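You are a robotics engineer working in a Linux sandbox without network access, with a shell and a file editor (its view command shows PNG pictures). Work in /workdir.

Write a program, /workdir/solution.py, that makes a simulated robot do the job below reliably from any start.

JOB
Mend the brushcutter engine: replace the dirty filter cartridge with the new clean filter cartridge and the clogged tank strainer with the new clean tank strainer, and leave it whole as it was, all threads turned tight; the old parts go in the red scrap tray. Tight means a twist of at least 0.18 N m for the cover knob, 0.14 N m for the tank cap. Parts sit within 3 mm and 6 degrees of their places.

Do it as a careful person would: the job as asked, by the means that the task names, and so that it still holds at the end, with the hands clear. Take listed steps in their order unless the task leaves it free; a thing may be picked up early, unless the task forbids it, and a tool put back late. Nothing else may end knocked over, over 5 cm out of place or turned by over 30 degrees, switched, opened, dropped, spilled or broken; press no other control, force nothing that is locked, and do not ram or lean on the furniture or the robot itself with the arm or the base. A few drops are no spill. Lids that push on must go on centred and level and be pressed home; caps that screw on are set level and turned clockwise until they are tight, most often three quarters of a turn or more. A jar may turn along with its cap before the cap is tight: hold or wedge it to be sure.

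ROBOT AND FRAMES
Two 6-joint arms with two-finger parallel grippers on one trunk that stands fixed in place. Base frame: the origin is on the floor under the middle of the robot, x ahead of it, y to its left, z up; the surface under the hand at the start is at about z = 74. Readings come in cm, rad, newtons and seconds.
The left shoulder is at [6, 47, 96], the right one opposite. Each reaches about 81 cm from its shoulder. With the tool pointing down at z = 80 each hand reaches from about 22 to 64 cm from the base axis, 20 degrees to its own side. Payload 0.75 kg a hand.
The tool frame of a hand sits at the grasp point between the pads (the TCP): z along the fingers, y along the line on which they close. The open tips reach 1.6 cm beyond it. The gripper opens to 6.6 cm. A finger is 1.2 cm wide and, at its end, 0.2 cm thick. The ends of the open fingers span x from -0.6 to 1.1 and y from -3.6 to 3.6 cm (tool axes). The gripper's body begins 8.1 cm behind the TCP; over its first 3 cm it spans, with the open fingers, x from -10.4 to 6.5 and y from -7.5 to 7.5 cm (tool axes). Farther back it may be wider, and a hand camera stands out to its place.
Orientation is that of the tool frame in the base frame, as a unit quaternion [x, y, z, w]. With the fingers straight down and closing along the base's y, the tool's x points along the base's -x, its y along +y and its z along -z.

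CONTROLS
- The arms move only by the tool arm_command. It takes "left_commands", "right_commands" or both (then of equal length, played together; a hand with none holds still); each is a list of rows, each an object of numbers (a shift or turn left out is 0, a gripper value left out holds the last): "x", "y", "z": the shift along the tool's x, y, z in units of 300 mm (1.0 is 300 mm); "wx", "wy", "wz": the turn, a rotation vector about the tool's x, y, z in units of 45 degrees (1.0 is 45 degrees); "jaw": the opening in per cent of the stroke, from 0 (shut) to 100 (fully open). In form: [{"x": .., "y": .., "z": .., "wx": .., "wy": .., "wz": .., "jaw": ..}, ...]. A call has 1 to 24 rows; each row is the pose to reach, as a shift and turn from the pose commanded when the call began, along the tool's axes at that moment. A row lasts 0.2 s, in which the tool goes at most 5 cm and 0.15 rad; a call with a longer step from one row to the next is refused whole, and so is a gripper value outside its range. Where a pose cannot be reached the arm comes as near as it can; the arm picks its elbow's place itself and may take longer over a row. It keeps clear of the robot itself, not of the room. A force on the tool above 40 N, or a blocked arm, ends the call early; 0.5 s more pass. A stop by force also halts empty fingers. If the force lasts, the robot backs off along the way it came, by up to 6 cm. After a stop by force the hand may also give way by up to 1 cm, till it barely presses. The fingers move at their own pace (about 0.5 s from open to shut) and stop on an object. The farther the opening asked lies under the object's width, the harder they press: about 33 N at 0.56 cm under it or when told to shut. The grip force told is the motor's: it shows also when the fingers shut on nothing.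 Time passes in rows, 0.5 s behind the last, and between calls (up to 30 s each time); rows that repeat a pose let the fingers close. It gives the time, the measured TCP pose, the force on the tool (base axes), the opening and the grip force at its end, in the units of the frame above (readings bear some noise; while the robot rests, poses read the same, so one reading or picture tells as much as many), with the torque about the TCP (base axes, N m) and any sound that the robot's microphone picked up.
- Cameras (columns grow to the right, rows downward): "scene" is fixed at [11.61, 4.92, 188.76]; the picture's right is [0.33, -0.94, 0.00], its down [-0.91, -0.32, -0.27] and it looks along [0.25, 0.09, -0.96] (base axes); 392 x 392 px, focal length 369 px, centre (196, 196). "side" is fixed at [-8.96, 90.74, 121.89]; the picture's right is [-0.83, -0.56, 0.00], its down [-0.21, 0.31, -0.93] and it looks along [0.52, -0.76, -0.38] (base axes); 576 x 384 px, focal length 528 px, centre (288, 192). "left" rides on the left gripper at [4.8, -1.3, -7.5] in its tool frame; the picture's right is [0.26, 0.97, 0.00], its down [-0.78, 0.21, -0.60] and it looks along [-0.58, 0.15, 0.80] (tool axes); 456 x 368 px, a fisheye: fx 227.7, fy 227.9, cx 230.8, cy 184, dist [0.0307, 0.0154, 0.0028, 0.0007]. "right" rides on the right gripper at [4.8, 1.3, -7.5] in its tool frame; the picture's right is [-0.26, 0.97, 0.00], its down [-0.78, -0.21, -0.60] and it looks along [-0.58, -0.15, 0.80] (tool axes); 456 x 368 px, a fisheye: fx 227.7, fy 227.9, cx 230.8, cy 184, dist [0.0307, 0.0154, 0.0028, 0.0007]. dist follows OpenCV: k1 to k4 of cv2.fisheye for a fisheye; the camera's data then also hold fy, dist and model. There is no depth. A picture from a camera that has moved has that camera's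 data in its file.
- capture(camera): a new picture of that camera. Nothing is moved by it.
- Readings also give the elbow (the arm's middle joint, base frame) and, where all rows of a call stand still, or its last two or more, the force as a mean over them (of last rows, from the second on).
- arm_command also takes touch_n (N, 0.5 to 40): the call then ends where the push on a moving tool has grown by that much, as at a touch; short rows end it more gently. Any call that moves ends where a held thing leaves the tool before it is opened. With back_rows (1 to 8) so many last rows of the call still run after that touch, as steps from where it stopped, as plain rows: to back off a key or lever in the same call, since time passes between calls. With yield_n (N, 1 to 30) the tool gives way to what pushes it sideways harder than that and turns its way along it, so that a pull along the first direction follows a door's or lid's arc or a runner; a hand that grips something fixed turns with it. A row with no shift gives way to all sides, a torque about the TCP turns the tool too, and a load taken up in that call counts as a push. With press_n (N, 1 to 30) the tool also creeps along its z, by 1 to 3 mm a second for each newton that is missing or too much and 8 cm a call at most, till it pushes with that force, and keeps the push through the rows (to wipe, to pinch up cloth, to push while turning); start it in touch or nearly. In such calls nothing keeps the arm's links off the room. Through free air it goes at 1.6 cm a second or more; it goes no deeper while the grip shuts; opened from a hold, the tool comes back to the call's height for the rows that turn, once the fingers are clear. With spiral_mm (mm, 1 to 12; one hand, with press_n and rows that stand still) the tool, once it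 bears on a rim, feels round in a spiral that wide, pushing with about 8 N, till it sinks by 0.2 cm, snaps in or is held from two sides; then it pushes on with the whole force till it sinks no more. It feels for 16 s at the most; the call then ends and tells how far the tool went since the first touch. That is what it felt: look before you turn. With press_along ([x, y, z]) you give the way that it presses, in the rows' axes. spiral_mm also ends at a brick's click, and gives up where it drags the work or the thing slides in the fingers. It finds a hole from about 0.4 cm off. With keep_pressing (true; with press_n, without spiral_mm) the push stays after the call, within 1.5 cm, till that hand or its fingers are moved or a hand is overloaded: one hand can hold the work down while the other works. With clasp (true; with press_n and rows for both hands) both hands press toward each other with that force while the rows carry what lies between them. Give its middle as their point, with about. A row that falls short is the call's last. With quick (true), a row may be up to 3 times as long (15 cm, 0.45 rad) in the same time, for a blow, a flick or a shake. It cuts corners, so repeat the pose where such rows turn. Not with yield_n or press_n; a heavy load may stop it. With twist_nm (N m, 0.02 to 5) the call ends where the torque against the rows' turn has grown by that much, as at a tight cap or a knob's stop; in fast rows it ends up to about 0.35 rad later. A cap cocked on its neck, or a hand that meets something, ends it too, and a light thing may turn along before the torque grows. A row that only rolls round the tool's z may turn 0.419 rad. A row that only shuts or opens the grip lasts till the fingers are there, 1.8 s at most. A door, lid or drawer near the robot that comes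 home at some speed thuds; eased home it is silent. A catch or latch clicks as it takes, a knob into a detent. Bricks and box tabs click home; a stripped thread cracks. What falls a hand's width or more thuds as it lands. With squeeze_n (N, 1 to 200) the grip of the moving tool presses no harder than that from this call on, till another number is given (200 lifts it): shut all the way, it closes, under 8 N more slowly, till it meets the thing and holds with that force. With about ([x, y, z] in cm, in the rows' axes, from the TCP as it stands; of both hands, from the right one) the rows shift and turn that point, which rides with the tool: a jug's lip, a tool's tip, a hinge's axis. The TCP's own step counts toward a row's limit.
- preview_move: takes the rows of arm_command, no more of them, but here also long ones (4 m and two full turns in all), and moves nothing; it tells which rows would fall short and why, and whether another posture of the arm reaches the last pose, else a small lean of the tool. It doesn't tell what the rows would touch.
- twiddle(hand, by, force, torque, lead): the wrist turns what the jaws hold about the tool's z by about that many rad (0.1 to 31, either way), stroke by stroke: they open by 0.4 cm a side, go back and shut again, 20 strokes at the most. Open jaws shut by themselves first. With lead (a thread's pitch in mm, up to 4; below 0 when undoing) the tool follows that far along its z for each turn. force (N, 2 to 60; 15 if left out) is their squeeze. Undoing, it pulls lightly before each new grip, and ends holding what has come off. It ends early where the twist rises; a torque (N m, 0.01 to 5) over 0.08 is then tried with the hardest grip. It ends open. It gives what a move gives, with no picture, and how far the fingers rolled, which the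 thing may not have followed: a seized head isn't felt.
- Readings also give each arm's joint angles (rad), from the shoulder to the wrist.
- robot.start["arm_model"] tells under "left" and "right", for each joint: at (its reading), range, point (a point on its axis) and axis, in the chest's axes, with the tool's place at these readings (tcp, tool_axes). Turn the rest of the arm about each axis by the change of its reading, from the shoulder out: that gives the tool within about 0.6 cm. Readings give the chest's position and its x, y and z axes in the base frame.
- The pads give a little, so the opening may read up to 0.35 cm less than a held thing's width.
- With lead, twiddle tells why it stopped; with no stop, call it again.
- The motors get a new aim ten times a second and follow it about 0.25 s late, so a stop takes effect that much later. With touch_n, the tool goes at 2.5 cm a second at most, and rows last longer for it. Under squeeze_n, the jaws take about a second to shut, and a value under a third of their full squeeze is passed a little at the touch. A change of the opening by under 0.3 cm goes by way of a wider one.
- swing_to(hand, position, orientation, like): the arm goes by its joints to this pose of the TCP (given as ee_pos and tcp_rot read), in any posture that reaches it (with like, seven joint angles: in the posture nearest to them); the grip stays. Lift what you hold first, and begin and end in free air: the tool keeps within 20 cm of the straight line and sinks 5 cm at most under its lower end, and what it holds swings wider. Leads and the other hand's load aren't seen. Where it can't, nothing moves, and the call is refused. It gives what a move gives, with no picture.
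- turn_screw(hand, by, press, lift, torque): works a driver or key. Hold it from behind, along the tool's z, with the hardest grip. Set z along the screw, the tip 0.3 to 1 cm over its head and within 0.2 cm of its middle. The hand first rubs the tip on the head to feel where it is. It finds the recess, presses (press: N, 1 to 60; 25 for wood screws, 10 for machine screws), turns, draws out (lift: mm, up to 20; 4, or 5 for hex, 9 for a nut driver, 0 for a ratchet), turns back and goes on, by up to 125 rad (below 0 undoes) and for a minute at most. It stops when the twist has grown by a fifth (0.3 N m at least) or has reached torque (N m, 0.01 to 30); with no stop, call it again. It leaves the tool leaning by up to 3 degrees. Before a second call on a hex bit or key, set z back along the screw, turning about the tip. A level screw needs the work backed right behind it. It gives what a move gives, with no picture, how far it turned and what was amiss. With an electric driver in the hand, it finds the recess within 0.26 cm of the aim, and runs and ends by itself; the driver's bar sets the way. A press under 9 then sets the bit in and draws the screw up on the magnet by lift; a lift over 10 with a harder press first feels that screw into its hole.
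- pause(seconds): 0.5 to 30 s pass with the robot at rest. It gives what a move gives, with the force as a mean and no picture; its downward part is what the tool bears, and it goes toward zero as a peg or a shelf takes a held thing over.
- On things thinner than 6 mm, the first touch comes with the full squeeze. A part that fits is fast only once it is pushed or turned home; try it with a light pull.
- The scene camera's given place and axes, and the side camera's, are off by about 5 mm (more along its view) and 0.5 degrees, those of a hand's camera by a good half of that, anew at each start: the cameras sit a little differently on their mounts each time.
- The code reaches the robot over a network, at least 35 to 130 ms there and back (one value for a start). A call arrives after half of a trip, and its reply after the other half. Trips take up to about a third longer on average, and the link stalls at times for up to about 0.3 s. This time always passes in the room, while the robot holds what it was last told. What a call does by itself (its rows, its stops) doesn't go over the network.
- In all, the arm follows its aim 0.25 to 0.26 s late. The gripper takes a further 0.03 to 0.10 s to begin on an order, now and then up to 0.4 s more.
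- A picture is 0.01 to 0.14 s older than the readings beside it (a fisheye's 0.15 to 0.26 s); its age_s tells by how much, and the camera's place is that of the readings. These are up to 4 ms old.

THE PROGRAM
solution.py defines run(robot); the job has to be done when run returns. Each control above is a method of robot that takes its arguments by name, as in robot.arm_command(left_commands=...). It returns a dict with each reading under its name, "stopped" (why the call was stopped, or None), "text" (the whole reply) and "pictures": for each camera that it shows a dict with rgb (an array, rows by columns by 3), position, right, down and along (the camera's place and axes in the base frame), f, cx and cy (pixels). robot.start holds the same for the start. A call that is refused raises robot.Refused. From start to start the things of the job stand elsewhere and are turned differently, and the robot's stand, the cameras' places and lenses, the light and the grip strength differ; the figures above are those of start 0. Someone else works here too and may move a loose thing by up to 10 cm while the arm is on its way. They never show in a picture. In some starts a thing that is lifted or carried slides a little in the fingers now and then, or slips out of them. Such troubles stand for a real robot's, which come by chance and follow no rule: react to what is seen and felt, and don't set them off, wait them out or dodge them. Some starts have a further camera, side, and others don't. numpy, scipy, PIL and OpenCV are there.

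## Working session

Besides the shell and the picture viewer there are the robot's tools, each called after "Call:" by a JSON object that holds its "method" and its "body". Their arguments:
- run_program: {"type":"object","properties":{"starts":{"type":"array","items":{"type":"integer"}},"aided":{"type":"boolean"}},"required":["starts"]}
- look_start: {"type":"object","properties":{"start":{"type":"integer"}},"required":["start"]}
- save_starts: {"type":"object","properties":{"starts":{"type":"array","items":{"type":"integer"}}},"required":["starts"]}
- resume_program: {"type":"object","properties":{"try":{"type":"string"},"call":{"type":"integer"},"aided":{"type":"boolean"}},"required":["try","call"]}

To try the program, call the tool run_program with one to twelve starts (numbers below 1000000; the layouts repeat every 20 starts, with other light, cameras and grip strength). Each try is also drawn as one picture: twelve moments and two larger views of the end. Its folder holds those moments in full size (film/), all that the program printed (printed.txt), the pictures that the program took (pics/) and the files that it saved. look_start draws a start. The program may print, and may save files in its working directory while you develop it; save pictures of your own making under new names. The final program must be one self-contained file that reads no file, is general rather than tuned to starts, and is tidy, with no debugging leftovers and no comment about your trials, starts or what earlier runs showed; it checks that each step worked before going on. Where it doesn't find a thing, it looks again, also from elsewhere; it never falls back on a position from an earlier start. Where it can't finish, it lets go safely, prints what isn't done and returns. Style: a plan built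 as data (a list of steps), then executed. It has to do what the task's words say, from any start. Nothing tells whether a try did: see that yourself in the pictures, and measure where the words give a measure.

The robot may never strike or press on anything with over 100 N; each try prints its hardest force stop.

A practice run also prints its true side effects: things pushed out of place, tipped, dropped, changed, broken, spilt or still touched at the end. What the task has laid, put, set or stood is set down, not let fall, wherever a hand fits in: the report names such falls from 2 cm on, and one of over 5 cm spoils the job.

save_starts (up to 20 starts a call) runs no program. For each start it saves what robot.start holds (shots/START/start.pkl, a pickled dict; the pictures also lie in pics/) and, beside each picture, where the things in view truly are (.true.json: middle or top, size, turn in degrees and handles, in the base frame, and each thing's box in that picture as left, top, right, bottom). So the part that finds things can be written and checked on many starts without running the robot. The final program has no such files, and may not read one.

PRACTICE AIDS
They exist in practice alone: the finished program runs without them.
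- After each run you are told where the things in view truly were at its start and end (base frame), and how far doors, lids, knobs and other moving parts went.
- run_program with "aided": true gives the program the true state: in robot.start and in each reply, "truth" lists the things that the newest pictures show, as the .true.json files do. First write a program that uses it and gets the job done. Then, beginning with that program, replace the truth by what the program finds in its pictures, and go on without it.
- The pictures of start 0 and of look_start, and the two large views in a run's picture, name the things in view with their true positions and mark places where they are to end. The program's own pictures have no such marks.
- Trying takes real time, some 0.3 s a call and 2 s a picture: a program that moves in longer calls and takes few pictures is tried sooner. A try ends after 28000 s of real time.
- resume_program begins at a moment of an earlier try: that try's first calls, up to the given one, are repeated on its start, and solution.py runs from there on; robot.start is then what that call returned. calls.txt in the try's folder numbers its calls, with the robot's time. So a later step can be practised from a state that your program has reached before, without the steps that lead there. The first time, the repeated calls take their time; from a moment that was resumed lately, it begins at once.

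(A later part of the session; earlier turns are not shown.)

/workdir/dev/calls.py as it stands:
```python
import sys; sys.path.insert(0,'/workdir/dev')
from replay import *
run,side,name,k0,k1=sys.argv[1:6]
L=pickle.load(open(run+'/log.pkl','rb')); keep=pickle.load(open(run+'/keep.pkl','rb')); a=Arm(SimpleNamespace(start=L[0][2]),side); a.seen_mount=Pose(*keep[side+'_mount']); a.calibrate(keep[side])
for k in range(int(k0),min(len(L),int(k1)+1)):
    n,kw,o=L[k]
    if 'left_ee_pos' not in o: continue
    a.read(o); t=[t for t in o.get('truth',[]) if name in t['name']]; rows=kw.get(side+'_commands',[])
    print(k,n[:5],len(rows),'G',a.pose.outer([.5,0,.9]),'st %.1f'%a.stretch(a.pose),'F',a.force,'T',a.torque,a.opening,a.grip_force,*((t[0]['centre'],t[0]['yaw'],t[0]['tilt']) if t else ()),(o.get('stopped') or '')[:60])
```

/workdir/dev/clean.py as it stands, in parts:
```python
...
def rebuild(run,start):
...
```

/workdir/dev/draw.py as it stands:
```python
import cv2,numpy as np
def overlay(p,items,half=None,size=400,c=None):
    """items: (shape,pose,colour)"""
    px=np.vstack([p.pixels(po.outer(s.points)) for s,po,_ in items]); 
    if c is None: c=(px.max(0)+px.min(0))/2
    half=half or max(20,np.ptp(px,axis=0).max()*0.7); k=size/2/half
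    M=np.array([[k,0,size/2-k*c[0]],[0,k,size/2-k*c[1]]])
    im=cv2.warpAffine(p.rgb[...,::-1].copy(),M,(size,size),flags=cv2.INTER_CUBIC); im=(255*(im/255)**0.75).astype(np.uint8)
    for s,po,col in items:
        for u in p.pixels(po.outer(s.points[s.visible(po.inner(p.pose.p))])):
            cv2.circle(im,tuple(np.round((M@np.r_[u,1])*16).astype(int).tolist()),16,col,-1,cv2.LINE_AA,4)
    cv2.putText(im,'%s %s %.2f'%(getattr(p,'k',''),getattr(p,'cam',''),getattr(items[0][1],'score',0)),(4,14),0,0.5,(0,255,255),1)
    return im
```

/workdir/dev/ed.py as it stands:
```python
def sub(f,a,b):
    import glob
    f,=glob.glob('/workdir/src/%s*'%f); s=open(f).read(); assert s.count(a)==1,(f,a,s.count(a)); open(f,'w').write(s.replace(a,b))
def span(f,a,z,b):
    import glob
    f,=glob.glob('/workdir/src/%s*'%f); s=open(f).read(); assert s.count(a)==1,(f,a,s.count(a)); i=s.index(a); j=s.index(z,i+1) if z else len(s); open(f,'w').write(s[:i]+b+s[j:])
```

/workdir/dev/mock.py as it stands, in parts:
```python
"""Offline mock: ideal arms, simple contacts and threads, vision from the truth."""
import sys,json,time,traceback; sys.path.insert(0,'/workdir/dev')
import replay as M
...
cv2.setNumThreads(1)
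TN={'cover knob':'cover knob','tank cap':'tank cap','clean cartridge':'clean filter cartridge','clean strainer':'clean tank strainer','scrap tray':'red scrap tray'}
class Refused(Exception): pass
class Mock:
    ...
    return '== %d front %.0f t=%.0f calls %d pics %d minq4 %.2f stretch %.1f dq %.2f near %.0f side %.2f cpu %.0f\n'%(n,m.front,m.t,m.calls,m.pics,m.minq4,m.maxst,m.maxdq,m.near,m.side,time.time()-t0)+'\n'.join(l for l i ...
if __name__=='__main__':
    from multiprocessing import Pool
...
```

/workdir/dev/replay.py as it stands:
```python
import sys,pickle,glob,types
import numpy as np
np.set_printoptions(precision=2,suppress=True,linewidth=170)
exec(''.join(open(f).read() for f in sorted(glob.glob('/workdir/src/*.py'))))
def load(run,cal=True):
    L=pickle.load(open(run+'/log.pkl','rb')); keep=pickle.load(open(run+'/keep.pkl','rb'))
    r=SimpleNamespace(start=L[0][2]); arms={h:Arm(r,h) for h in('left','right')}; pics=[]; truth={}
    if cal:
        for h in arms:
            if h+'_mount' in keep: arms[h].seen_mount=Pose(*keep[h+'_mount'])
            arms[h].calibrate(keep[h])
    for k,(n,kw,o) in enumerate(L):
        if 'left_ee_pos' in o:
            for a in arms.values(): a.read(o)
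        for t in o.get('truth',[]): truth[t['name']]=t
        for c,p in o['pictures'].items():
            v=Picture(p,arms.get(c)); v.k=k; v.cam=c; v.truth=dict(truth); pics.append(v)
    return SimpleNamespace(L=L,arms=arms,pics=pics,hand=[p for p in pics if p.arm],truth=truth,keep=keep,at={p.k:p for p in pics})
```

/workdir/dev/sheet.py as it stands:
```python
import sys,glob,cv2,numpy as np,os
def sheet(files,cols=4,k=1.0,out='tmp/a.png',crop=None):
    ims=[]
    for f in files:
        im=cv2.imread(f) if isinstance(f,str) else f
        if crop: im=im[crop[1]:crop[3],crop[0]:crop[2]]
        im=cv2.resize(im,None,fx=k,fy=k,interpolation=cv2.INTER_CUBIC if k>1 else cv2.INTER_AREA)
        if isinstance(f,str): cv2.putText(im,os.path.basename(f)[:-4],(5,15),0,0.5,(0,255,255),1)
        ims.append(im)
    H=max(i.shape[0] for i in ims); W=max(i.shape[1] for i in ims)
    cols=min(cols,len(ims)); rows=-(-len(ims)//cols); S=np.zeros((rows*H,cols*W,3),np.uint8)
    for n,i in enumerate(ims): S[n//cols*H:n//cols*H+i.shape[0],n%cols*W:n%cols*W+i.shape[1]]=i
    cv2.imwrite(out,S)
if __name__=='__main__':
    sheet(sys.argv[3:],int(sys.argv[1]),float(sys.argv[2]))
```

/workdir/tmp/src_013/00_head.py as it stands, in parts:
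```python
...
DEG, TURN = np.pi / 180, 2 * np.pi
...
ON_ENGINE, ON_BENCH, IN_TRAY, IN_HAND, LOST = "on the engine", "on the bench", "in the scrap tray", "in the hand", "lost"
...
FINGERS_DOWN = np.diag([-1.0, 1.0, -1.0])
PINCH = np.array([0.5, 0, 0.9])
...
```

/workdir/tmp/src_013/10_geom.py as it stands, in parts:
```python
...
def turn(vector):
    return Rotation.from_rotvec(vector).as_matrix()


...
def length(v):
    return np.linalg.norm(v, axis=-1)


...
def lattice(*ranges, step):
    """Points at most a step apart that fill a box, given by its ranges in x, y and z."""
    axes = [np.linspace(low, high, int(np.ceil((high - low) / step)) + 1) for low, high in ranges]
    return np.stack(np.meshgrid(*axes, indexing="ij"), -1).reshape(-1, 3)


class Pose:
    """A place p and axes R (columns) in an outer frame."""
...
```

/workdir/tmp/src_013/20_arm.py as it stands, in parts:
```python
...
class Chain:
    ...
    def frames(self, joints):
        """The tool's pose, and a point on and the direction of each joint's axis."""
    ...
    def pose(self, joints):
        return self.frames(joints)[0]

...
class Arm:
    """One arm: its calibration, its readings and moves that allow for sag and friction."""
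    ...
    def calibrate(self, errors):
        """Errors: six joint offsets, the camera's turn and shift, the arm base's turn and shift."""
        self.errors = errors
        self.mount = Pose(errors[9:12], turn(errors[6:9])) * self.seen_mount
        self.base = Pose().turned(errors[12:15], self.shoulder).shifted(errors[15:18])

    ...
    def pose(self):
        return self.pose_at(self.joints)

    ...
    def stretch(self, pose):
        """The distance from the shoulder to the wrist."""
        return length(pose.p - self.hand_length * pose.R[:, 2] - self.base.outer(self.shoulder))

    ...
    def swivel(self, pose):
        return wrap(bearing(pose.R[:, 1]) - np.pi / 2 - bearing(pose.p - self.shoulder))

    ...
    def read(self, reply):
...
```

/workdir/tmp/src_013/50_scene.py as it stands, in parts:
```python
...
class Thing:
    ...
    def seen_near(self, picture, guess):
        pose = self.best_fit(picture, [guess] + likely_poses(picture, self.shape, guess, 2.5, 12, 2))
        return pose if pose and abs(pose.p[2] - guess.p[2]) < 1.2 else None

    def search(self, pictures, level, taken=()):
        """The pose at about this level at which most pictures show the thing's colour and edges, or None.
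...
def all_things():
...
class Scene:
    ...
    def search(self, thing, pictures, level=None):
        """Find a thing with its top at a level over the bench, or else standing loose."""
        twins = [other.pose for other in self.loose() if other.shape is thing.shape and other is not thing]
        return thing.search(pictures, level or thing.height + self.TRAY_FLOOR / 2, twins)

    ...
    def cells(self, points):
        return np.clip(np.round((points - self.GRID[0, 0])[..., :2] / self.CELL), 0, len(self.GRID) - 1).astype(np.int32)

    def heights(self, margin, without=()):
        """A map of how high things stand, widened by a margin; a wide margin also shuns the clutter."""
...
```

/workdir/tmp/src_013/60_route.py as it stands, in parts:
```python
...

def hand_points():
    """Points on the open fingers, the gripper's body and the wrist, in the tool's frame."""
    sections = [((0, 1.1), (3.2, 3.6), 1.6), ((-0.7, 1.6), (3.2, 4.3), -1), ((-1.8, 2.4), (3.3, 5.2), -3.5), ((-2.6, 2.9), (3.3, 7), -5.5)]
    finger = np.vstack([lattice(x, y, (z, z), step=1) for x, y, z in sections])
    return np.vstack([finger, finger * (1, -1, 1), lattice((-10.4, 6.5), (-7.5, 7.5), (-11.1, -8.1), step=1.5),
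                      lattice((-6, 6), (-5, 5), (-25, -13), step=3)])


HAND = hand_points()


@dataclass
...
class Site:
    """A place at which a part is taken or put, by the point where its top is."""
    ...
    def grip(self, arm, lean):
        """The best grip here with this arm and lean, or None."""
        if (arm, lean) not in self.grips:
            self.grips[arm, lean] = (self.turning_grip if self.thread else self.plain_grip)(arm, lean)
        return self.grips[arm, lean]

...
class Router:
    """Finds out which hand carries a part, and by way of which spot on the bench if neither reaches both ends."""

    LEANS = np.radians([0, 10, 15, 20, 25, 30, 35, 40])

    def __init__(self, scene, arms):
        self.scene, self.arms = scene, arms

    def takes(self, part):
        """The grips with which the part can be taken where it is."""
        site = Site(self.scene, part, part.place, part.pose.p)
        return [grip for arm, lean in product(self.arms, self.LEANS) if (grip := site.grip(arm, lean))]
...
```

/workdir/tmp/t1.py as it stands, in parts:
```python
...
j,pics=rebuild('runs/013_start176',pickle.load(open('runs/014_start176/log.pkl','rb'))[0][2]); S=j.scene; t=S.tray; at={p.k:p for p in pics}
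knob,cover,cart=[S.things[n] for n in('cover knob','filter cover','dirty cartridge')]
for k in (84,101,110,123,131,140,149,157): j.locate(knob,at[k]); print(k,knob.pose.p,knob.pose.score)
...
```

View /workdir/tmp/a.png

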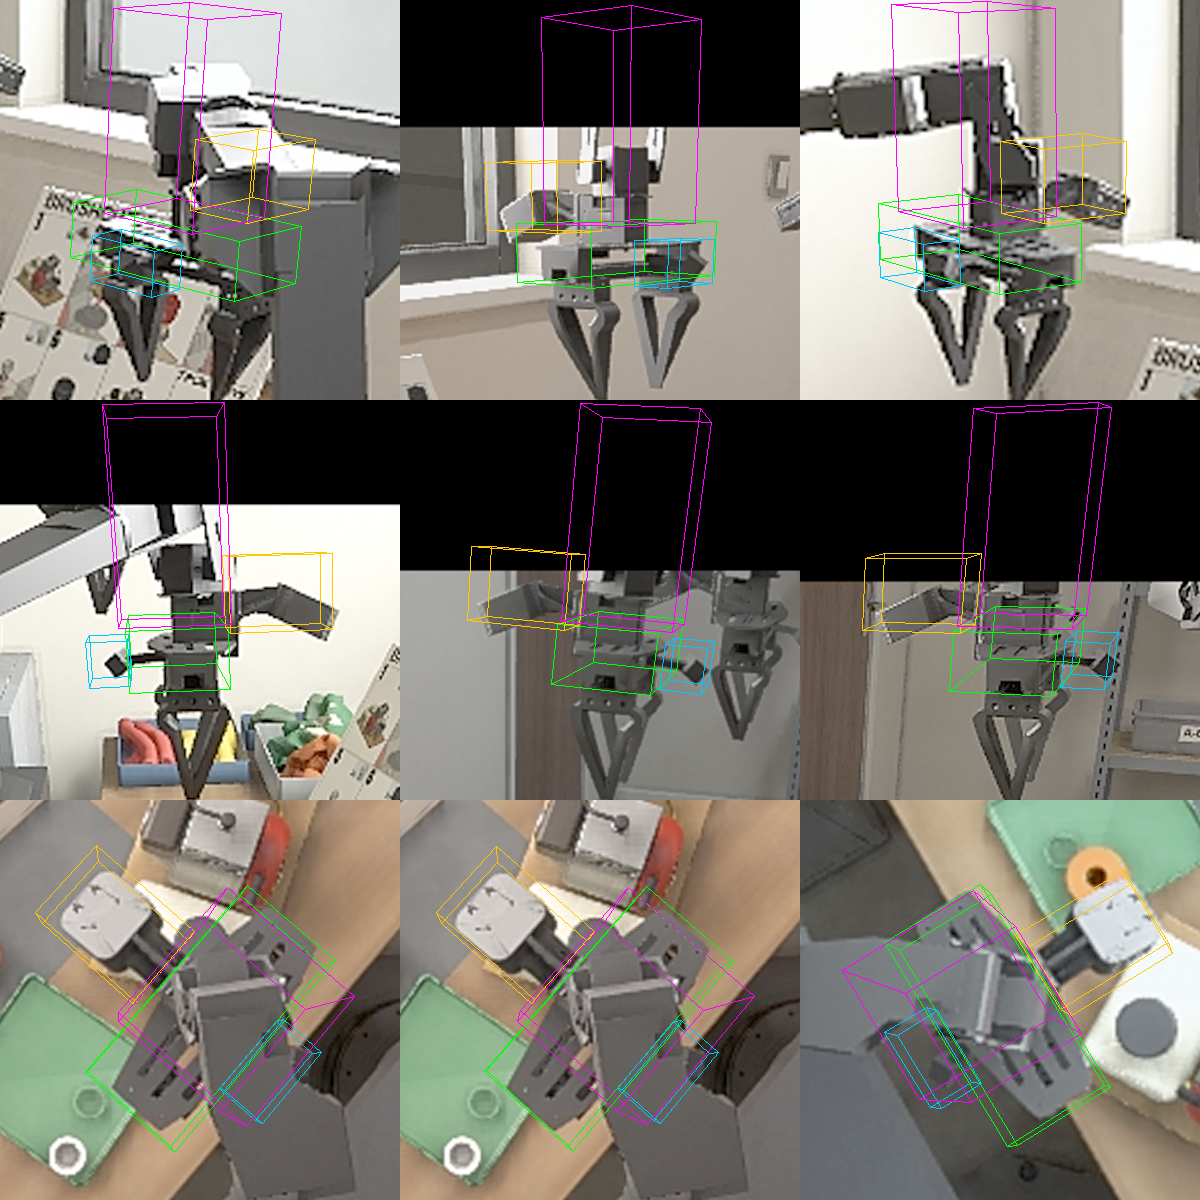

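```bash
cd /workdir; cat > dev/gripmap.py <<'E'
"""Where on the bench can a loose part be taken?"""
import sys; sys.path.insert(0,'/workdir/dev')
from mock import *
from sheet import sheet
from multiprocessing import Pool
def one(arg):
    n,name=arg; m=Mock(n); S=m.world; part=S.things[name]; R=Router(S,list(m.arm.values()))
    for t in S.things.values():
        if t.seat==part.seat and t.level>=part.level and t.place==ON_ENGINE: t.place=LOST
    part.place=ON_BENCH; H=S.heights(part.shape.radius,[part])-.8*part.shape.radius; H0=S.heights(.01,[part])
    im=np.dstack([np.clip((H0-73)*12,0,255)]*3).astype(np.uint8); bad=tot=0
    for x,y in product(range(22,66,2),range(-24,40,2)):
        c=tuple(S.cells(np.array([x,y,0.])))
        if H[c]>75: continue
        part.pose=Pose([x,y,max(H0[c],74)+part.height]); site=Site(S,part,ON_BENCH,part.pose.p); ok=any(site.grip(a,l) for l in R.LEANS for a in R.arms); tot+=1; bad+=not ok
        im[c[0]-1:c[0]+2,c[1]-1:c[1]+2]=(0,160,0) if ok else (0,0,255)
    im=cv2.resize(im[66:170,50:200][::-1,::-1].copy(),None,fx=2,fy=2,interpolation=0); cv2.putText(im,'%d %s %d/%d'%(n,name,bad,tot),(2,10),0,.4,(0,255,255),1)
    return im
if __name__=='__main__':
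    sheet(Pool(2).map(one,list(product((13,8,0),('cover knob','filter cover','tank cap','clean strainer')))),4,out=sys.argv[1])
E
time python dev/gripmap.py tmp/a.png
python - <<'E'
import sys; sys.path.insert(0,'dev')
from ed import *
span('60','def hand_points','HAND = ','''def hand_points():
    """Points on the open fingers, their rail, the two cameras' housings and the wrist, in the tool's frame."""
    sections = [((0, 1.1), (3.2, 3.6), 1.6), ((-0.7, 1.6), (3.2, 4.3), -1),
                ((-1.8, 2.4), (3.3, 5.2), -3.5), ((-2.6, 2.9), (3.3, 7), -5.5)]
    boxes = [((-3.7, 3.7), (-7.7, 7.7), (-11.1, -7.5)), ((4, 7), (-3.2, 3.2), (-10, -6.8)),
             ((-12, -4), (-3.2, 3.2), (-14, -9.3)), ((-4.5, 4.5), (-4.5, 4.5), (-23, -13))]
    finger = np.vstack([lattice(x, y, (z, z), step=1) for x, y, z in sections])
    return np.vstack([finger, finger * (1, -1, 1)] + [lattice(*box, step=2) for box in boxes])


''')
sub('60','[0, 10, 15, 20, 25, 30, 35, 40]','[0, 10, 15, 20, 25, 30, 35, 40, 45, 50]')
E
python dev/gripmap.py tmp/b.png; python dev/sheet.py 1 1 tmp/a.png tmp/b.png
```

```text
real	0m59.148s
user	1m52.702s
sys	0m0.204s
```

View /workdir/tmp/a.png

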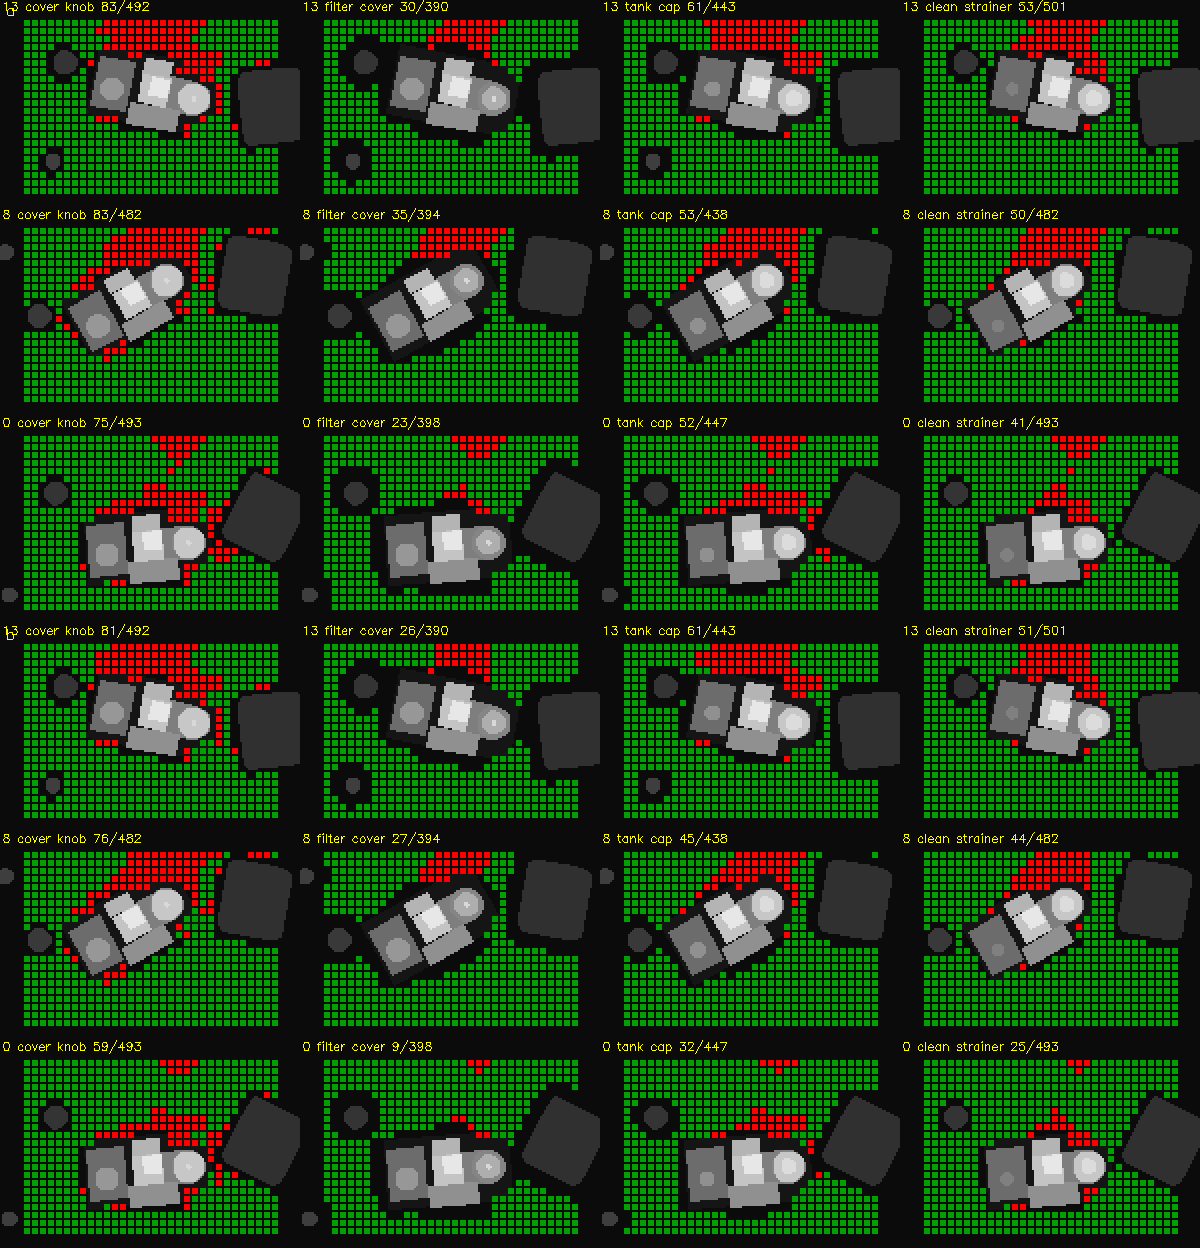

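```bash
cd /workdir; grep -B7 -m1 "held thing left" runs/014_start117/dev.txt | cut -c1-170; python dev/calls.py runs/014_start117 right "filter cover" 353 359; grep -B5 "!!.*held thing left" runs/011_start124/dev.txt | cut -c1-150; grep -l "held thing left" runs/*/printed.txt; grep -B4 "missed the" runs/014_start100/dev.txt | head -8| cut -c1-170;  python dev/calls.py runs/014_start100 right "cover knob" 133 139
```

```text
[336 549s] LANDED cover knob ([15.2, 13.7, 6.2], 142.0, 90)
[347 559s] RESTS cover knob ([15.2, 13.7, 6.2], 142.0, 90)
[347 559s]  leg filter cover right lean 30 sw 0+-0 -> -30+-0 on the bench [ 37.  -29.   80.1]
[351 568s]   saw filter cover [48.37  0.98 89.6 ] err [-0.03 -0.12  0.  ] score 0.85 tilt 0
[354 572s]   approach [48.36  0.97 90.34] off [ 0.08 -0.06 -0.08] deg [-0.3 -0.3  0. ] F [0.7 1.4 2.7]
[355 574s]   pinch 3.34 22.2 top in tool [0.16 0.02 0.39] F [-2.9 -3.6  0.7]
[356 575s]   lift True [48.33  0.96 91.02] F [-0.7  1.  -3.8]
[357 578s]    !! {'stopped': 'stopped in row 11 (right hand): the held thing left the tool; the commanded pose is now the measured one', 'stopped in row 11 (right hand)':
353 arm_c 3 G [48.33  1.01 89.79] st 55.3 F [0.3 1.4 2.1] T [-0.11  0.06  0.01] 6.6 0.0 [48.4, 1.1, 86.5] -101.0 0 
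354 arm_c 3 G [48.46  0.91 89.23] st 55.2 F [0.7 1.4 2.7] T [-0.07  0.08  0.  ] 6.6 0.1 [48.4, 1.1, 86.5] -101.0 0 
355 arm_c 1 G [48.36  0.93 88.99] st 55.2 F [-2.9 -3.6  0.7] T [ 0.08 -0.16 -0.03] 3.34 22.2 [48.4, 0.9, 86.5] -104.0 0 
356 arm_c 4 G [48.34  0.97 89.99] st 55.5 F [-0.7  1.  -3.8] T [ 0.1 -0.1  0. ] 3.34 21.8 [48.4, 1.0, 87.5] -104.0 0 
357 arm_c 11 G [48.46  0.95 98.26] st 57.7 F [3.8 2.7 1.6] T [-0.09  0.15  0.  ] 0.01 15.1 [48.3, 1.0, 86.5] -116.0 0 stopped in row 11 (right hand): the held thing left the tool
358 arm_c 0 G [48.46  0.95 98.24] st 57.7 F [3.5 4.2 1.4] T [-0.05  0.1  -0.01] 0.01 14.9 [48.3, 1.0, 86.5] -116.0 0 
359 arm_c 0 G [48.46  0.94 98.23] st 57.7 F [3.2 3.1 1.3] T [-0.1   0.12 -0.02] 0.01 15.5 [48.3, 1.0, 86.5] -116.0 0 
[339 525s]  leg filter cover right lean 25 sw -20+-0 -> 0+-0 on the engine [45.58  1.08 89.6 ]
[346 537s]   saw filter cover [ 31.2  -21.41  79.98] err [-0.   -0.01 -0.12] score 0.88 tilt 0
[349 541s]   approach [ 31.26 -21.38  80.7 ] off [0.06 0.06 0.08] deg [ 0.  -0.1  0.2] F [-0.5  0.4  3.3]
[350 543s]   pinch 3.35 23.0 top in tool [0.33 0.1  0.56] F [0.  1.2 1.3]
[351 545s]   lift True [ 31.28 -21.51  81.6 ] F [ 1. -1. -4.]
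[352 547s]    !! {'stopped': 'stopped in row 3 (right hand): the held thing left the tool; the commanded pose is now the measured one', 'stopped in ro
--
[430 665s]   saw filter cover [ 30.95 -21.48  79.96] err [ 0.05  0.02 -0.14] score 0.87 tilt 0
[433 670s]   approach [ 31.01 -21.45  80.68] off [ 0.01  0.04 -0.01] deg [ 0.2 -0.1  0.2] F [-0.7 -0.3  1.2]
[434 671s]   pinch 3.3 22.1 top in tool [ 0.44 -0.04  0.59] F [-0.2 -0.7 -0.1]
[435 673s]   lift True [ 30.92 -21.49  81.64] F [ 0.4  0.8 -3.2]
[441 679s]   hold [0.34 0.02 0.52] lean 24.7 err [ 0.02 -0.01 -0.1 ] tilt 0.4 0 
[442 681s]    !! {'stopped': 'stopped in row 9 (right hand): the held thing left the tool; the commanded pose is now the measured one', 'stopped in ro
runs/011_start124/printed.txt
runs/011_start127/printed.txt
runs/012_start145/printed.txt
runs/012_start152/printed.txt
runs/013_start173/printed.txt
[130 228s] RESTS tank cap ([41.8, 45.4, 76.6], -92.0, 90)
[130 228s]  leg cover knob right lean 10 sw 0+-90 -> 0+-0 on the bench [ 59.  -35.   75.8]
[134 238s]   saw cover knob [37.55 -2.31 91.29] err [-0.55 -0.01 -0.11] score 0.78 tilt 0
[137 242s]   approach [37.82 -2.5  91.76] off [ 0.14 -0.07 -0.16] deg [-0.1 -0.2 -0.3] F [0.4 0.2 2. ]
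[138 244s]    xx pinch Failed the fingers missed the cover knob
[138 244s] FAILED the fingers missed the cover knob
133 pause 0 G [37.44 -1.99 94.77] st 58.4 F [-3.3 -6.6 -0.8] T [ 0.12 -0.1   0.02] 6.6 0.0 [38.1, -2.3, 90.5] -86.0 0 
135 arm_c 5 G [37.57 -2.42 91.79] st 57.4 F [5.2 8.7 0.5] T [-0.1   0.08  0.  ] 6.6 0.0 [38.1, -2.3, 90.5] -86.0 0 
136 arm_c 3 G [37.63 -2.36 91.79] st 57.4 F [1.7 4.2 0. ] T [-0.08  0.13  0.  ] 6.6 0.1 [38.1, -2.3, 90.5] -86.0 0 
137 arm_c 4 G [37.69 -2.38 90.62] st 57.1 F [0.4 0.2 2. ] T [-0.06  0.06 -0.03] 6.6 0.1 [38.1, -2.3, 90.5] -86.0 0 
138 arm_c 1 G [37.6  -2.33 90.22] st 57.0 F [2.7 3.9 4.2] T [-0.11  0.09  0.05] 3.47 22.6 [38.1, -2.4, 90.5] -86.0 0 
139 arm_c 0 G [37.6  -2.33 90.22] st 57.0 F [2.2 4.3 4.6] T [-0.12  0.11  0.06] 3.47 23.2 [38.1, -2.4, 90.5] -86.0 0 
```

```bash
cd /workdir; cat > dev/slides.py <<'E'
import sys,re,numpy as np
np.set_printoptions(precision=1,suppress=True)
for run in sys.argv[1:]:
    out=[]; n=0
    for l in open(run+'/dev.txt'):
        if m:=re.search(r' leg (\w+ \w+) \w+ lean (\S+)',l): part=m[1]; lean=float(m[2]); n+=1
        if m:=re.search(r'pinch (\S+) (\S+) top in tool \[(.*?)\]',l): top=np.array(m[3].split(),float); F=m[2]
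        if m:=re.search(r'hold \[(.*?)\] lean (\S+)',l):
            t=np.array(m[1].split(),float); d=(t-top)[[0,2]]; dl=float(m[2])-lean
            if np.linalg.norm(d)>.35 or abs(dl)>7: out.append('%d %s %s %.0f°'%(n,part,d,dl))
            top=t; lean=float(m[2])
        if '!!' in l and 'held thing left' in l: out.append('%d %s OUT'%(n,part))
    print(run[5:],F,'; '.join(out))
E
python dev/slides.py runs/010_* runs/011_* runs/014_start17*
```

```text
010_start100 21.8 6 cover knob [ 0.5 -0.1] 0°
010_start102 23.1 
010_start105 23.2 6 cover knob [ 0.3 -0.2] 0°; 6 cover knob [-0.4  0.2] 10°; 9 clogged strainer [ 0.2 -0.5] 0°
010_start108 22.2 7 dirty cartridge [-1.5  0.5] 18°; 7 dirty cartridge [1.1 0. ] 5°
010_start109 22.7 10 clogged strainer [ 0.2 -0.4] 5°
010_start110 24.7 2 filter cover [0.2 0.1] -11°; 7 filter cover [0.5 0.3] 0°
010_start113 23.1 
010_start114 21.8 
010_start115 22.6 
010_start117 33.0 2 filter cover [0.3 0.6] 0°; 5 clean cartridge [0.4 0.6] -8°
010_start118 33.5 
010_start119 23.1 8 clogged strainer [ 0.2 -0.5] 0°; 9 clogged strainer [-0.7  0.8] 5°; 9 clogged strainer [ 0.7 -0.9] 0°
011_start120 32.8 
011_start121 33.1 
011_start123 30.2 
011_start124 33.1 5 filter cover OUT; 6 filter cover OUT
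011_start126 33.1 
011_start127 33.0 1 cover knob OUT
011_start128 23.5 
011_start131 27.7 
011_start132 32.5 
011_start134 31.2 6 filter cover [0.3 0.5] -2°
011_start135 31.2 4 clean cartridge [-0.3  0.3] -1°; 4 clean cartridge [ 0.2 -0.3] 1°
011_start136 32.7 1 cover knob [0.  0.4] -1°
014_start171 31.1 
014_start173 32.7 
014_start176 32.0 8 tank cap [0.  0.5] -0°
```

```bash
cd /workdir; cat > dev/bites.py <<'E'
"""How deep the fingers really stand at each pinch, and how far the engine moves in each step."""
import sys,re; sys.path.insert(0,'/workdir/dev')
from replay import *
TH={t.name:t for t in all_things()}; R={}
for run in sys.argv[1:]:
    prev=''; eng=[]
    for l in open(run+'/dev.txt'):
        if m:=re.search(r' leg (\w+ \w+) \w+ lean (\S+)',l): part=m[1]; lean=float(m[2])*DEG
        if m:=re.search(r'STEP (.*?) \((.*)\)',l): c,y,_=eval(m[2]); eng.append((m[1],np.r_[c[:2],y]))
        if (m:=re.search(r'pinch (\S+) (\S+) top in tool \[(.*?)\]',l)) and not(eng and 'tighten' in eng[-1][0]):
            top=np.array(m[3].split(),float); Rr=turn([0,-lean,0])@FINGERS_DOWN; d=Rr@(PINCH-top); d[2]-=.7*np.cos(lean)+.6*abs(np.sin(lean))-TH[part].bite
            R.setdefault((part,'approach' in prev),[]).append(np.r_[d,float(m[1])])
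        prev=l
    print(run[5:],'; '.join('%s %s'%(a[0],b[1]-a[1]) for a,b in pairwise(eng) if length((b[1]-a[1])*(1,1,.2))>.45))
for k in sorted(R): a=np.array(R[k]); print(k,len(a),'mean',a.mean(0),'sd',a.std(0),'z',np.percentile(a[:,2],[0,5,95,100]))
E
python dev/bites.py runs/011_* runs/014_*
```

```text
011_start120 
011_start121 
011_start123 
011_start124 tighten cover knob [-0.4  0.2 -2. ]
011_start126 
011_start127 take off cover knob [-0.6  0.1 -3. ]
011_start128 
011_start131 take off cover knob [-0.2 -0.4 -1. ]
011_start132 take off cover knob [-0.5 -0.2 -1. ]; tighten cover knob [-1.2  0.2 -4. ]
011_start134 take off cover knob [-0.2 -0.4 -2. ]
011_start135 tighten cover knob [ 0.4 -0.2  2. ]
011_start136 
014_start100 
014_start102 
014_start104 
014_start105 
014_start107 
014_start108 
014_start109 
014_start114 
014_start117 
014_start171 
014_start173 
014_start176 
('clean cartridge', True) 24 mean [ 0.04  0.01 -0.02  5.24] sd [0.12 0.09 0.08 0.05] z [-0.21 -0.16  0.07  0.14]
('clean strainer', True) 22 mean [ 0.01  0.02 -0.07  3.35] sd [0.08 0.06 0.06 0.02] z [-0.22 -0.18 -0.    0.09]
('clogged strainer', True) 30 mean [-0.02 -0.   -0.08  3.35] sd [0.08 0.08 0.08 0.02] z [-0.26 -0.23  0.05  0.09]
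('cover knob', False) 278 mean [0.   0.02 0.04 3.2 ] sd [0.1  0.04 0.1  0.08] z [-0.31 -0.13  0.21  0.36]
('cover knob', True) 187 mean [ 0.01 -0.   -0.17  3.2 ] sd [0.1  0.06 0.22 0.08] z [-0.75 -0.51  0.2   0.53]
('dirty cartridge', True) 15 mean [-0.03 -0.01 -0.14  5.28] sd [0.06 0.06 0.11 0.03] z [-0.34 -0.33  0.    0.05]
('filter cover', True) 39 mean [-0.02 -0.02 -0.15  3.35] sd [0.07 0.05 0.12 0.08] z [-0.32 -0.3   0.02  0.07]
('tank cap', False) 44 mean [-0.01 -0.04  0.01  5.04] sd [0.08 0.02 0.08 0.06] z [-0.17 -0.12  0.15  0.17]
('tank cap', True) 43 mean [ 0.01 -0.04 -0.07  5.03] sd [0.06 0.03 0.09 0.06] z [-0.32 -0.21  0.07  0.1 ]
```

```bash
cd /workdir; cat > tmp/t3.py <<'E'
import sys,re; sys.path.insert(0,'/workdir/dev')
from replay import *
rows=[]
for run in sorted(glob.glob('runs/011_*')+glob.glob('runs/014_*')):
    L=pickle.load(open(run+'/log.pkl','rb')); keep=pickle.load(open(run+'/keep.pkl','rb')); A={}
    for h in('left','right'): A[h]=a=Arm(SimpleNamespace(start=L[0][2]),h); a.seen_mount=Pose(*keep[h+'_mount']); a.calibrate(keep[h])
    for l0,l in pairwise(open(run+'/dev.txt')):
        if (m:=re.match(r'\[(\d+) .*approach \[(.*?)\]',l0)) and 'pinch' in l:
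            k=int(m[1]); g=np.array(m[2].split(),float); h=[x for x in A if x+'_commands' in L[k][1]][0]; a=A[h]; Z=[]; S=[]
            for q in range(k-3,k+2):
                o=L[q][2] if 'left_ee_pos' in L[q][2] else L[q-1][2]; a.read(o); Z.append(a.pose.p[2]-g[2]); S.append(length(a.chain.frames(a.joints)[1][4]-a.shoulder))
            rows.append((Z[-1],run[-3:],k,h[0],np.array(Z),np.array(S).round(1),round(a.stretch(a.pose),1),round(a.swivel(a.pose)/DEG),round(180-a.pose.tilt/DEG),a.joints[2].round(2)))
rows.sort(key=lambda r:r[0]); pickle.dump(rows,open('tmp/rows.pkl','wb'))
for r in rows[:22]+rows[-6:]: print(*r[1:])
Z=np.array([r[4] for r in rows]); S=np.array([r[5][-1] for r in rows])
for a,b in pairwise((0,50,53,54,55,56,57,60)):
    m=(S>=a)&(S<b); print(a,m.sum(),'mean',Z[m].mean(0),'sd',Z[m].std(0),'creep',np.diff(Z[m])[:,-1].mean().round(2),np.diff(Z[m])[:,-1].std().round(2))
E
python tmp/t3.py
```

```text
132 191 l [ 0.79  0.92  0.85 -0.21 -0.75] [57.1 57.2 57.2 56.9 56.9] 56.9 -50 20 0.9
105 313 l [ 0.35  1.3   0.65 -0.22 -0.75] [57.5 57.8 57.5 57.3 57.2] 57.2 -40 20 0.87
105 268 l [ 0.35  1.22  0.43 -0.32 -0.61] [57.4 57.7 57.4 57.4 57.3] 57.3 -40 19 0.85
132 200 l [ 1.15  1.02  0.71 -0.23 -0.61] [57.3 57.  57.  56.8 56.8] 56.8 -50 20 0.91
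132 67 l [ 0.59  1.31  0.5   0.02 -0.58] [57.4 57.4 57.2 57.2 57. ] 57.0 -50 20 0.89
100 137 r [ 3.98  1.    1.   -0.16 -0.57] [58.4 57.4 57.4 57.1 57. ] 57.0 -89 10 0.89
117 167 l [ 0.19  1.19  0.65 -0.13 -0.56] [56.9 57.  56.9 56.8 56.7] 56.7 -50 40 0.91
114 168 r [ 0.58  1.18  0.82 -0.25 -0.54] [56.4 56.6 56.4 56.1 56.1] 56.2 -40 30 0.97
135 541 r [-0.35  1.06  0.5  -0.22 -0.53] [56.6 57.  56.8 56.6 56.7] 56.7 50 29 0.92
117 186 l [ 0.49  1.28  0.71 -0.27 -0.52] [57.  57.2 56.9 56.6 56.6] 56.6 -50 40 0.92
171 145 r [ 0.16  1.22  0.53 -0.09 -0.52] [57.  57.4 57.2 57.2 57. ] 57.0 -60 10 0.89
109 302 r [-0.02  1.42  0.41 -0.21 -0.51] [56.9 57.4 57.1 56.9 56.9] 56.8 -40 25 0.89
132 607 l [ 0.68  1.22  0.35 -0.03 -0.5 ] [56.9 57.1 56.8 56.6 56.6] 56.6 60 25 0.92
114 150 r [ 0.43  1.27  0.42  0.03 -0.49] [56.6 56.8 56.5 56.3 56.3] 56.3 -40 30 0.95
136 97 r [ 0.47  1.65  0.43 -0.15 -0.48] [56.3 56.5 56.2 56.  56. ] 55.9 -140 0 0.98
121 500 r [-0.26  1.32  0.38  0.01 -0.48] [57.1 57.5 57.2 57.1 57.1] 56.9 70 20 0.88
117 204 l [ 0.42  1.22  0.63 -0.08 -0.47] [56.8 57.  56.9 56.8 56.6] 56.6 -50 40 0.92
171 476 r [ 0.48  1.21  0.7   0.01 -0.46] [57.  57.3 57.1 57.  56.8] 56.8 70 15 0.91
135 176 r [ 0.35  1.24  0.46 -0.2  -0.45] [56.6 56.9 56.6 56.4 56.4] 56.4 -40 25 0.95
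135 131 r [-0.05  1.41  0.24 -0.14 -0.45] [56.6 57.  56.6 56.4 56.4] 56.4 -40 25 0.94
135 73 r [-0.37  1.29  0.86 -0.38 -0.45] [56.4 57.  56.8 56.5 56.5] 56.5 -40 25 0.94
121 81 r [ 0.39  1.17  0.51 -0.09 -0.45] [56.8 57.1 56.9 56.8 56.8] 56.7 -60 15 0.9
102 288 r [0.35 1.23 0.06 0.31 0.33] [57.  57.2 56.8 56.9 57. ] 56.8 -50 25 0.89
105 325 l [-0.46  1.34  0.29  0.33  0.35] [57.1 57.7 57.4 57.5 57.5] 57.5 -40 20 0.83
108 219 l [0.24 1.02 0.12 0.33 0.41] [57.  57.3 56.9 57.  57.1] 57.2 -50 40 0.88
124 193 l [-0.34  1.66  0.08  0.32  0.43] [57.2 57.8 57.3 57.4 57.5] 57.5 -50 25 0.84
134 530 r [0.18 1.15 0.09 0.45 0.44] [56.3 56.5 56.1 56.4 56.4] 56.5 50 35 0.94
132 155 l [ 0.91  1.63 -0.22  0.27  0.53] [57.3 57.5 57.  57.1 57.2] 57.2 -50 20 0.87
0 164 mean [ 3.34  1.25  0.53  0.01 -0.05] sd [1.55 0.11 0.07 0.06 0.07] creep -0.06 0.06
50 23 mean [ 2.91  1.23  0.56  0.02 -0.06] sd [1.56 0.16 0.15 0.09 0.13] creep -0.08 0.09
53 17 mean [ 2.7   1.27  0.51  0.02 -0.12] sd [1.46 0.12 0.17 0.14 0.18] creep -0.14 0.1
54 31 mean [ 2.59  1.22  0.5   0.01 -0.14] sd [1.69 0.16 0.11 0.11 0.17] creep -0.14 0.13
55 29 mean [ 2.15  1.19  0.47 -0.01 -0.13] sd [1.8  0.18 0.19 0.12 0.16] creep -0.12 0.12
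56 156 mean [ 0.89  1.19  0.47 -0.   -0.22] sd [1.29 0.19 0.18 0.14 0.19] creep -0.21 0.15
57 69 mean [ 1.12  1.22  0.42  0.01 -0.15] sd [1.56 0.21 0.22 0.16 0.26] creep -0.15 0.19
```

```bash
cd /workdir; cat > tmp/t1.py <<'E'
import sys; sys.path.insert(0,'dev')
from clean import *
j,pics=rebuild('runs/013_start173',pickle.load(open('runs/014_start173/log.pkl','rb'))[0][2]); S=j.scene; knob=S.things['cover knob']
print(knob.pose.p); ims=[]
for p in pics[18:60]:
    if p.cam=='l': break
    po=knob.seen_near(p,knob.pose)
    if po: knob.pose=po
    print(p.k,p.cam,p.tool.p,'lean %.0f sw %.0f st %.1f'%(180-p.tool.tilt/DEG,p.arm.swivel(p.tool)/DEG,p.arm.stretch(p.tool)),po and (po.p,round(float(po.score),2))); ims.append(p.rgb[...,::-1])
sheet(ims[-6:],3)
E
python tmp/t1.py
```

```text
[45.49 -4.17 91.23]
90 r [45.72 -4.41 96.08] lean 20 sw -60 st 58.2 (array([45.43, -4.2 , 91.24]), 0.77)
102 r [45.56 -4.05 92.16] lean 20 sw -60 st 57.3 (array([45.4 , -4.19, 91.36]), 0.82)
110 r [45.38 -4.03 92.09] lean 20 sw -60 st 57.2 (array([45.42, -4.16, 91.39]), 0.81)
117 r [45.43 -4.06 92.19] lean 20 sw -60 st 57.2 (array([45.42, -4.17, 91.43]), 0.82)
124 r [45.35 -4.23 92.2 ] lean 20 sw -60 st 57.1 (array([45.42, -4.18, 91.48]), 0.8)
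131 r [45.53 -4.29 92.15] lean 20 sw -60 st 57.2 (array([45.39, -4.16, 91.5 ]), 0.77)
138 r [45.56 -4.29 92.16] lean 20 sw -60 st 57.2 (array([45.43, -4.19, 91.54]), 0.82)
145 r [45.41 -4.36 92.45] lean 19 sw -60 st 57.2 (array([45.4 , -4.23, 91.56]), 0.85)
155 r [45.54 -4.22 92.6 ] lean 20 sw -60 st 57.4 (array([45.36, -4.24, 91.57]), 0.82)
168 r [45.44 -4.3  92.97] lean 20 sw -60 st 57.1 (array([45.36, -4.29, 91.61]), 0.88)
178 r [45.59 -4.44 92.78] lean 20 sw -59 st 57.2 (array([45.36, -4.28, 91.65]), 0.87)
188 r [45.53 -4.23 92.62] lean 20 sw -60 st 57.3 (array([45.36, -4.3 , 91.69]), 0.83)
198 r [45.53 -4.47 92.78] lean 20 sw -60 st 57.2 (array([45.34, -4.33, 91.7 ]), 0.84)
208 r [45.76 -4.47 92.93] lean 20 sw -60 st 57.3 (array([45.33, -4.35, 91.75]), 0.85)
221 r [45.38 -4.24 92.91] lean 20 sw -60 st 57.3 (array([45.29, -4.34, 91.81]), 0.81)
231 r [45.47 -4.51 93.02] lean 20 sw -60 st 57.1 (array([45.3 , -4.36, 91.84]), 0.81)
240 r [45.56 -4.38 92.75] lean 20 sw -60 st 57.3 (array([45.29, -4.38, 91.86]), 0.82)
250 r [45.49 -4.42 93.03] lean 20 sw -60 st 57.2 (array([45.34, -4.37, 91.87]), 0.79)
260 r [45.56 -4.49 93.33] lean 20 sw -60 st 57.2 (array([45.32, -4.39, 91.92]), 0.78)
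```

```bash
cd /workdir; cat > tmp/t1.py <<'E'
import sys; sys.path.insert(0,'dev')
from clean import *
j,pics=rebuild('runs/013_start173',pickle.load(open('runs/014_start173/log.pkl','rb'))[0][2]); S=j.scene; c=S.things['filter cover']; ims=[]
last=None
for p in pics:
    if p.k<560: continue
    low=p.tool.p[2]<92
    if low and p.k>660: print('   low',p.k,p.cam,p.tool.p,'lean %.0f sw %.0f st %.1f'%(180-p.tool.tilt/DEG,p.arm.swivel(p.tool)/DEG,p.arm.stretch(p.tool))); ims.append(p.rgb[...,::-1])
    if length((p.tool.p-c.pose.p)[:2])>12: continue
    po=c.seen_near(p,c.pose)
    if po and po.score>.6:
        if length(po.p-c.pose.p)>.4: print(last,'->',p.k,p.cam,p.tool.p,po.p,round(float(po.score),2))
        c.pose=po; last=(p.k,po.p)
sheet(ims,3)
E
python tmp/t1.py; ls runs/013_start173/film; awk 'NR%60==0' runs/013_start173/calls.txt | tr '\n' ';'
```

```text
None -> 631 r [43.59 -5.75 94.52] [43.34 -5.97 89.65] 0.8
   low 1098 l [39.01 33.82 80.92] lean 40 sw -60 st 31.2
00_0s.png
01_49s.png
02_84s.png
03_180s.png
04_280s.png
05_390s.png
06_612s.png
07_798s.png
08_986s.png
09_1228s.png
10_1452s.png
11_1700s.png
60 73.6 s pause;120 207.8 s pause;180 304.5 s arm_command;240 403.1 s pause;300 474.3 s arm_command;360 581.3 s arm_command;420 682.8 s pause;480 766.1 s pause;540 847.0 s capture;600 919.5 s capture;660 990.6 s pause;720 1081.8 s arm_command;780 1170.0 s pause;840 1264.5 s pause;900 1359.1 s pause;960 1452.2 s arm_command;1020 1521.3 s capture;1080 1617.4 s pause;
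```

```bash
cd /workdir; cat > tmp/t1.py <<'E'
import sys; sys.path.insert(0,'dev')
from clean import *
j,pics=rebuild('runs/013_start173',pickle.load(open('runs/014_start173/log.pkl','rb'))[0][2]); S=j.scene; ims=[]
for p in pics:
    if not 260<p.k<640 or length(p.tool.p[:2]-(44,-5))>9 or p.tool.p[2]>99: continue
    r=[(n[-5:],po.p,round(float(po.score),2)) for n in('filter cover','dirty cartridge','air box') if (po:=S.things[n].seen_near(p,Pose([44.4,-5,74+S.things[n].level])))]
    print(p.k,p.cam,p.tool.p,'lean %.0f sw %.0f'%(180-p.tool.tilt/DEG,p.arm.swivel(p.tool)/DEG),max(r,key=lambda r:r[2],default=None))
E
python tmp/t1.py; python dev/sheet.py 3 0.8 runs/013_start173/film/{05,06,07,08}*
```

```text
338 r [41.82 -1.37 98.86] lean 32 sw 1 ('cover', array([44.3 , -5.15, 89.57]), 0.59)
358 r [44.46 -5.11 96.36] lean 15 sw -60 ('cover', array([44.22, -5.08, 89.63]), 0.68)
370 r [46.15 -6.49 94.97] lean 15 sw 61 ('cover', array([43.41, -5.93, 89.68]), 0.54)
420 r [ 47.05 -10.47  97.39] lean 6 sw 0 ('cover', array([43.29, -5.92, 89.66]), 0.74)
425 r [39.86 -5.89 97.11] lean 0 sw 1 ('cover', array([43.31, -5.98, 89.6 ]), 0.78)
444 r [44.33 -7.9  98.96] lean 32 sw 0 ('cover', array([43.33, -5.91, 89.59]), 0.8)
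468 r [43.58 -5.85 94.28] lean 10 sw 0 ('cover', array([43.3 , -5.97, 89.64]), 0.77)
513 r [43.41 -5.67 91.52] lean 10 sw 30 ('ridge', array([43.44, -5.96, 87.46]), 0.77)
525 r [43.66 -5.72 95.52] lean 10 sw 30 ('r box', array([43.33, -5.93, 83.99]), 0.47)
566 l [38.2  -8.92 95.77] lean 40 sw 35 ('r box', array([43.47, -5.92, 83.85]), 0.59)
569 l [43.33 -5.79 95.13] lean 39 sw 30 ('r box', array([43.39, -5.92, 83.93]), 0.59)
585 l [43.32 -5.99 91.6 ] lean 40 sw 31 ('ridge', array([43.44, -6.01, 87.27]), 0.82)
631 r [43.59 -5.75 94.52] lean 10 sw 1 ('cover', array([43.34, -5.97, 89.65]), 0.8)
```

```bash
cd /workdir; ls runs/013_start173/pics | grep png | awk -F_ '$1>245 && $1<395' | tr '\n' ' '; sed -n '248,282p' runs/013_start173/calls.txt | tr '\n' ';'; echo; sed -n '360,385p' runs/013_start173/calls.txt | tr '\n' ';'; cd runs/013_start173/pics; python /workdir/dev/sheet.py 3 0.9 260_right.png 338_right.png 358_right.png 370_right.png 2>/dev/null; cd /workdir; P=runs/013_start173/pics; python dev/sheet.py 2 1.3 $P/260_right.png $P/338_right.png $P/358_right.png $P/370_right.png
```

```text
250_right.png 260_right.png 277_left.png 281_left.png 287_left.png 290_left.png 296_left.png 300_left.png 305_left.png 310_left.png 316_left.png 321_left.png 325_right.png 331_right.png 334_right.png 338_right.png 341_right.png 345_right.png 350_right.png 354_right.png 358_right.png 370_right.png 383_left.png 387_left.png 390_left.png 393_left.png 248 413.6 s pause;249 414.8 s pause;250 414.9 s capture;251 416.8 s arm_command;252 418.0 s pause;253 418.1 s capture;254 420.2 s arm_command;255 421.4 s pause;256 422.6 s pause;257 423.8 s pause;258 425.0 s pause;259 425.1 s capture;260 427.4 s arm_command;261 428.6 s pause;262 429.9 s pause;263 430.0 s capture;264 432.1 s arm_command;265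 433.3 s pause;266 434.6 s pause;267 434.7 s capture;268 436.5 s arm_command;269 437.7 s pause;270 438.9 s pause;271 440.2 s pause;272 440.3 s capture;273 442.1 s arm_command;274 443.3 s pause;275 444.6 s pause;276 445.8 s pause;277 447.0 s pause;278 447.1 s capture;279 449.2 s arm_command;280 450.4 s pause;281 451.6 s pause;282 452.8 s pause;
360 581.3 s arm_command;361 582.5 s pause;362 583.7 s pause;363 584.9 s pause;364 585.0 s capture;365 586.9 s arm_command;366 588.1 s pause;367 589.4 s pause;368 589.5 s capture;369 591.3 s arm_command;370 592.5 s pause;371 592.7 s capture;372 594.8 s arm_command;373 596.0 s pause;374 596.2 s capture;375 599.6 s arm_command;376 600.9 s pause;377 601.0 s capture;378 602.4 s arm_command;379 603.6 s pause;380 604.8 s pause;381 606.1 s pause;382 606.2 s capture;383 607.6 s arm_command;384 608.8 s pause;385 609.0 s capture;
```

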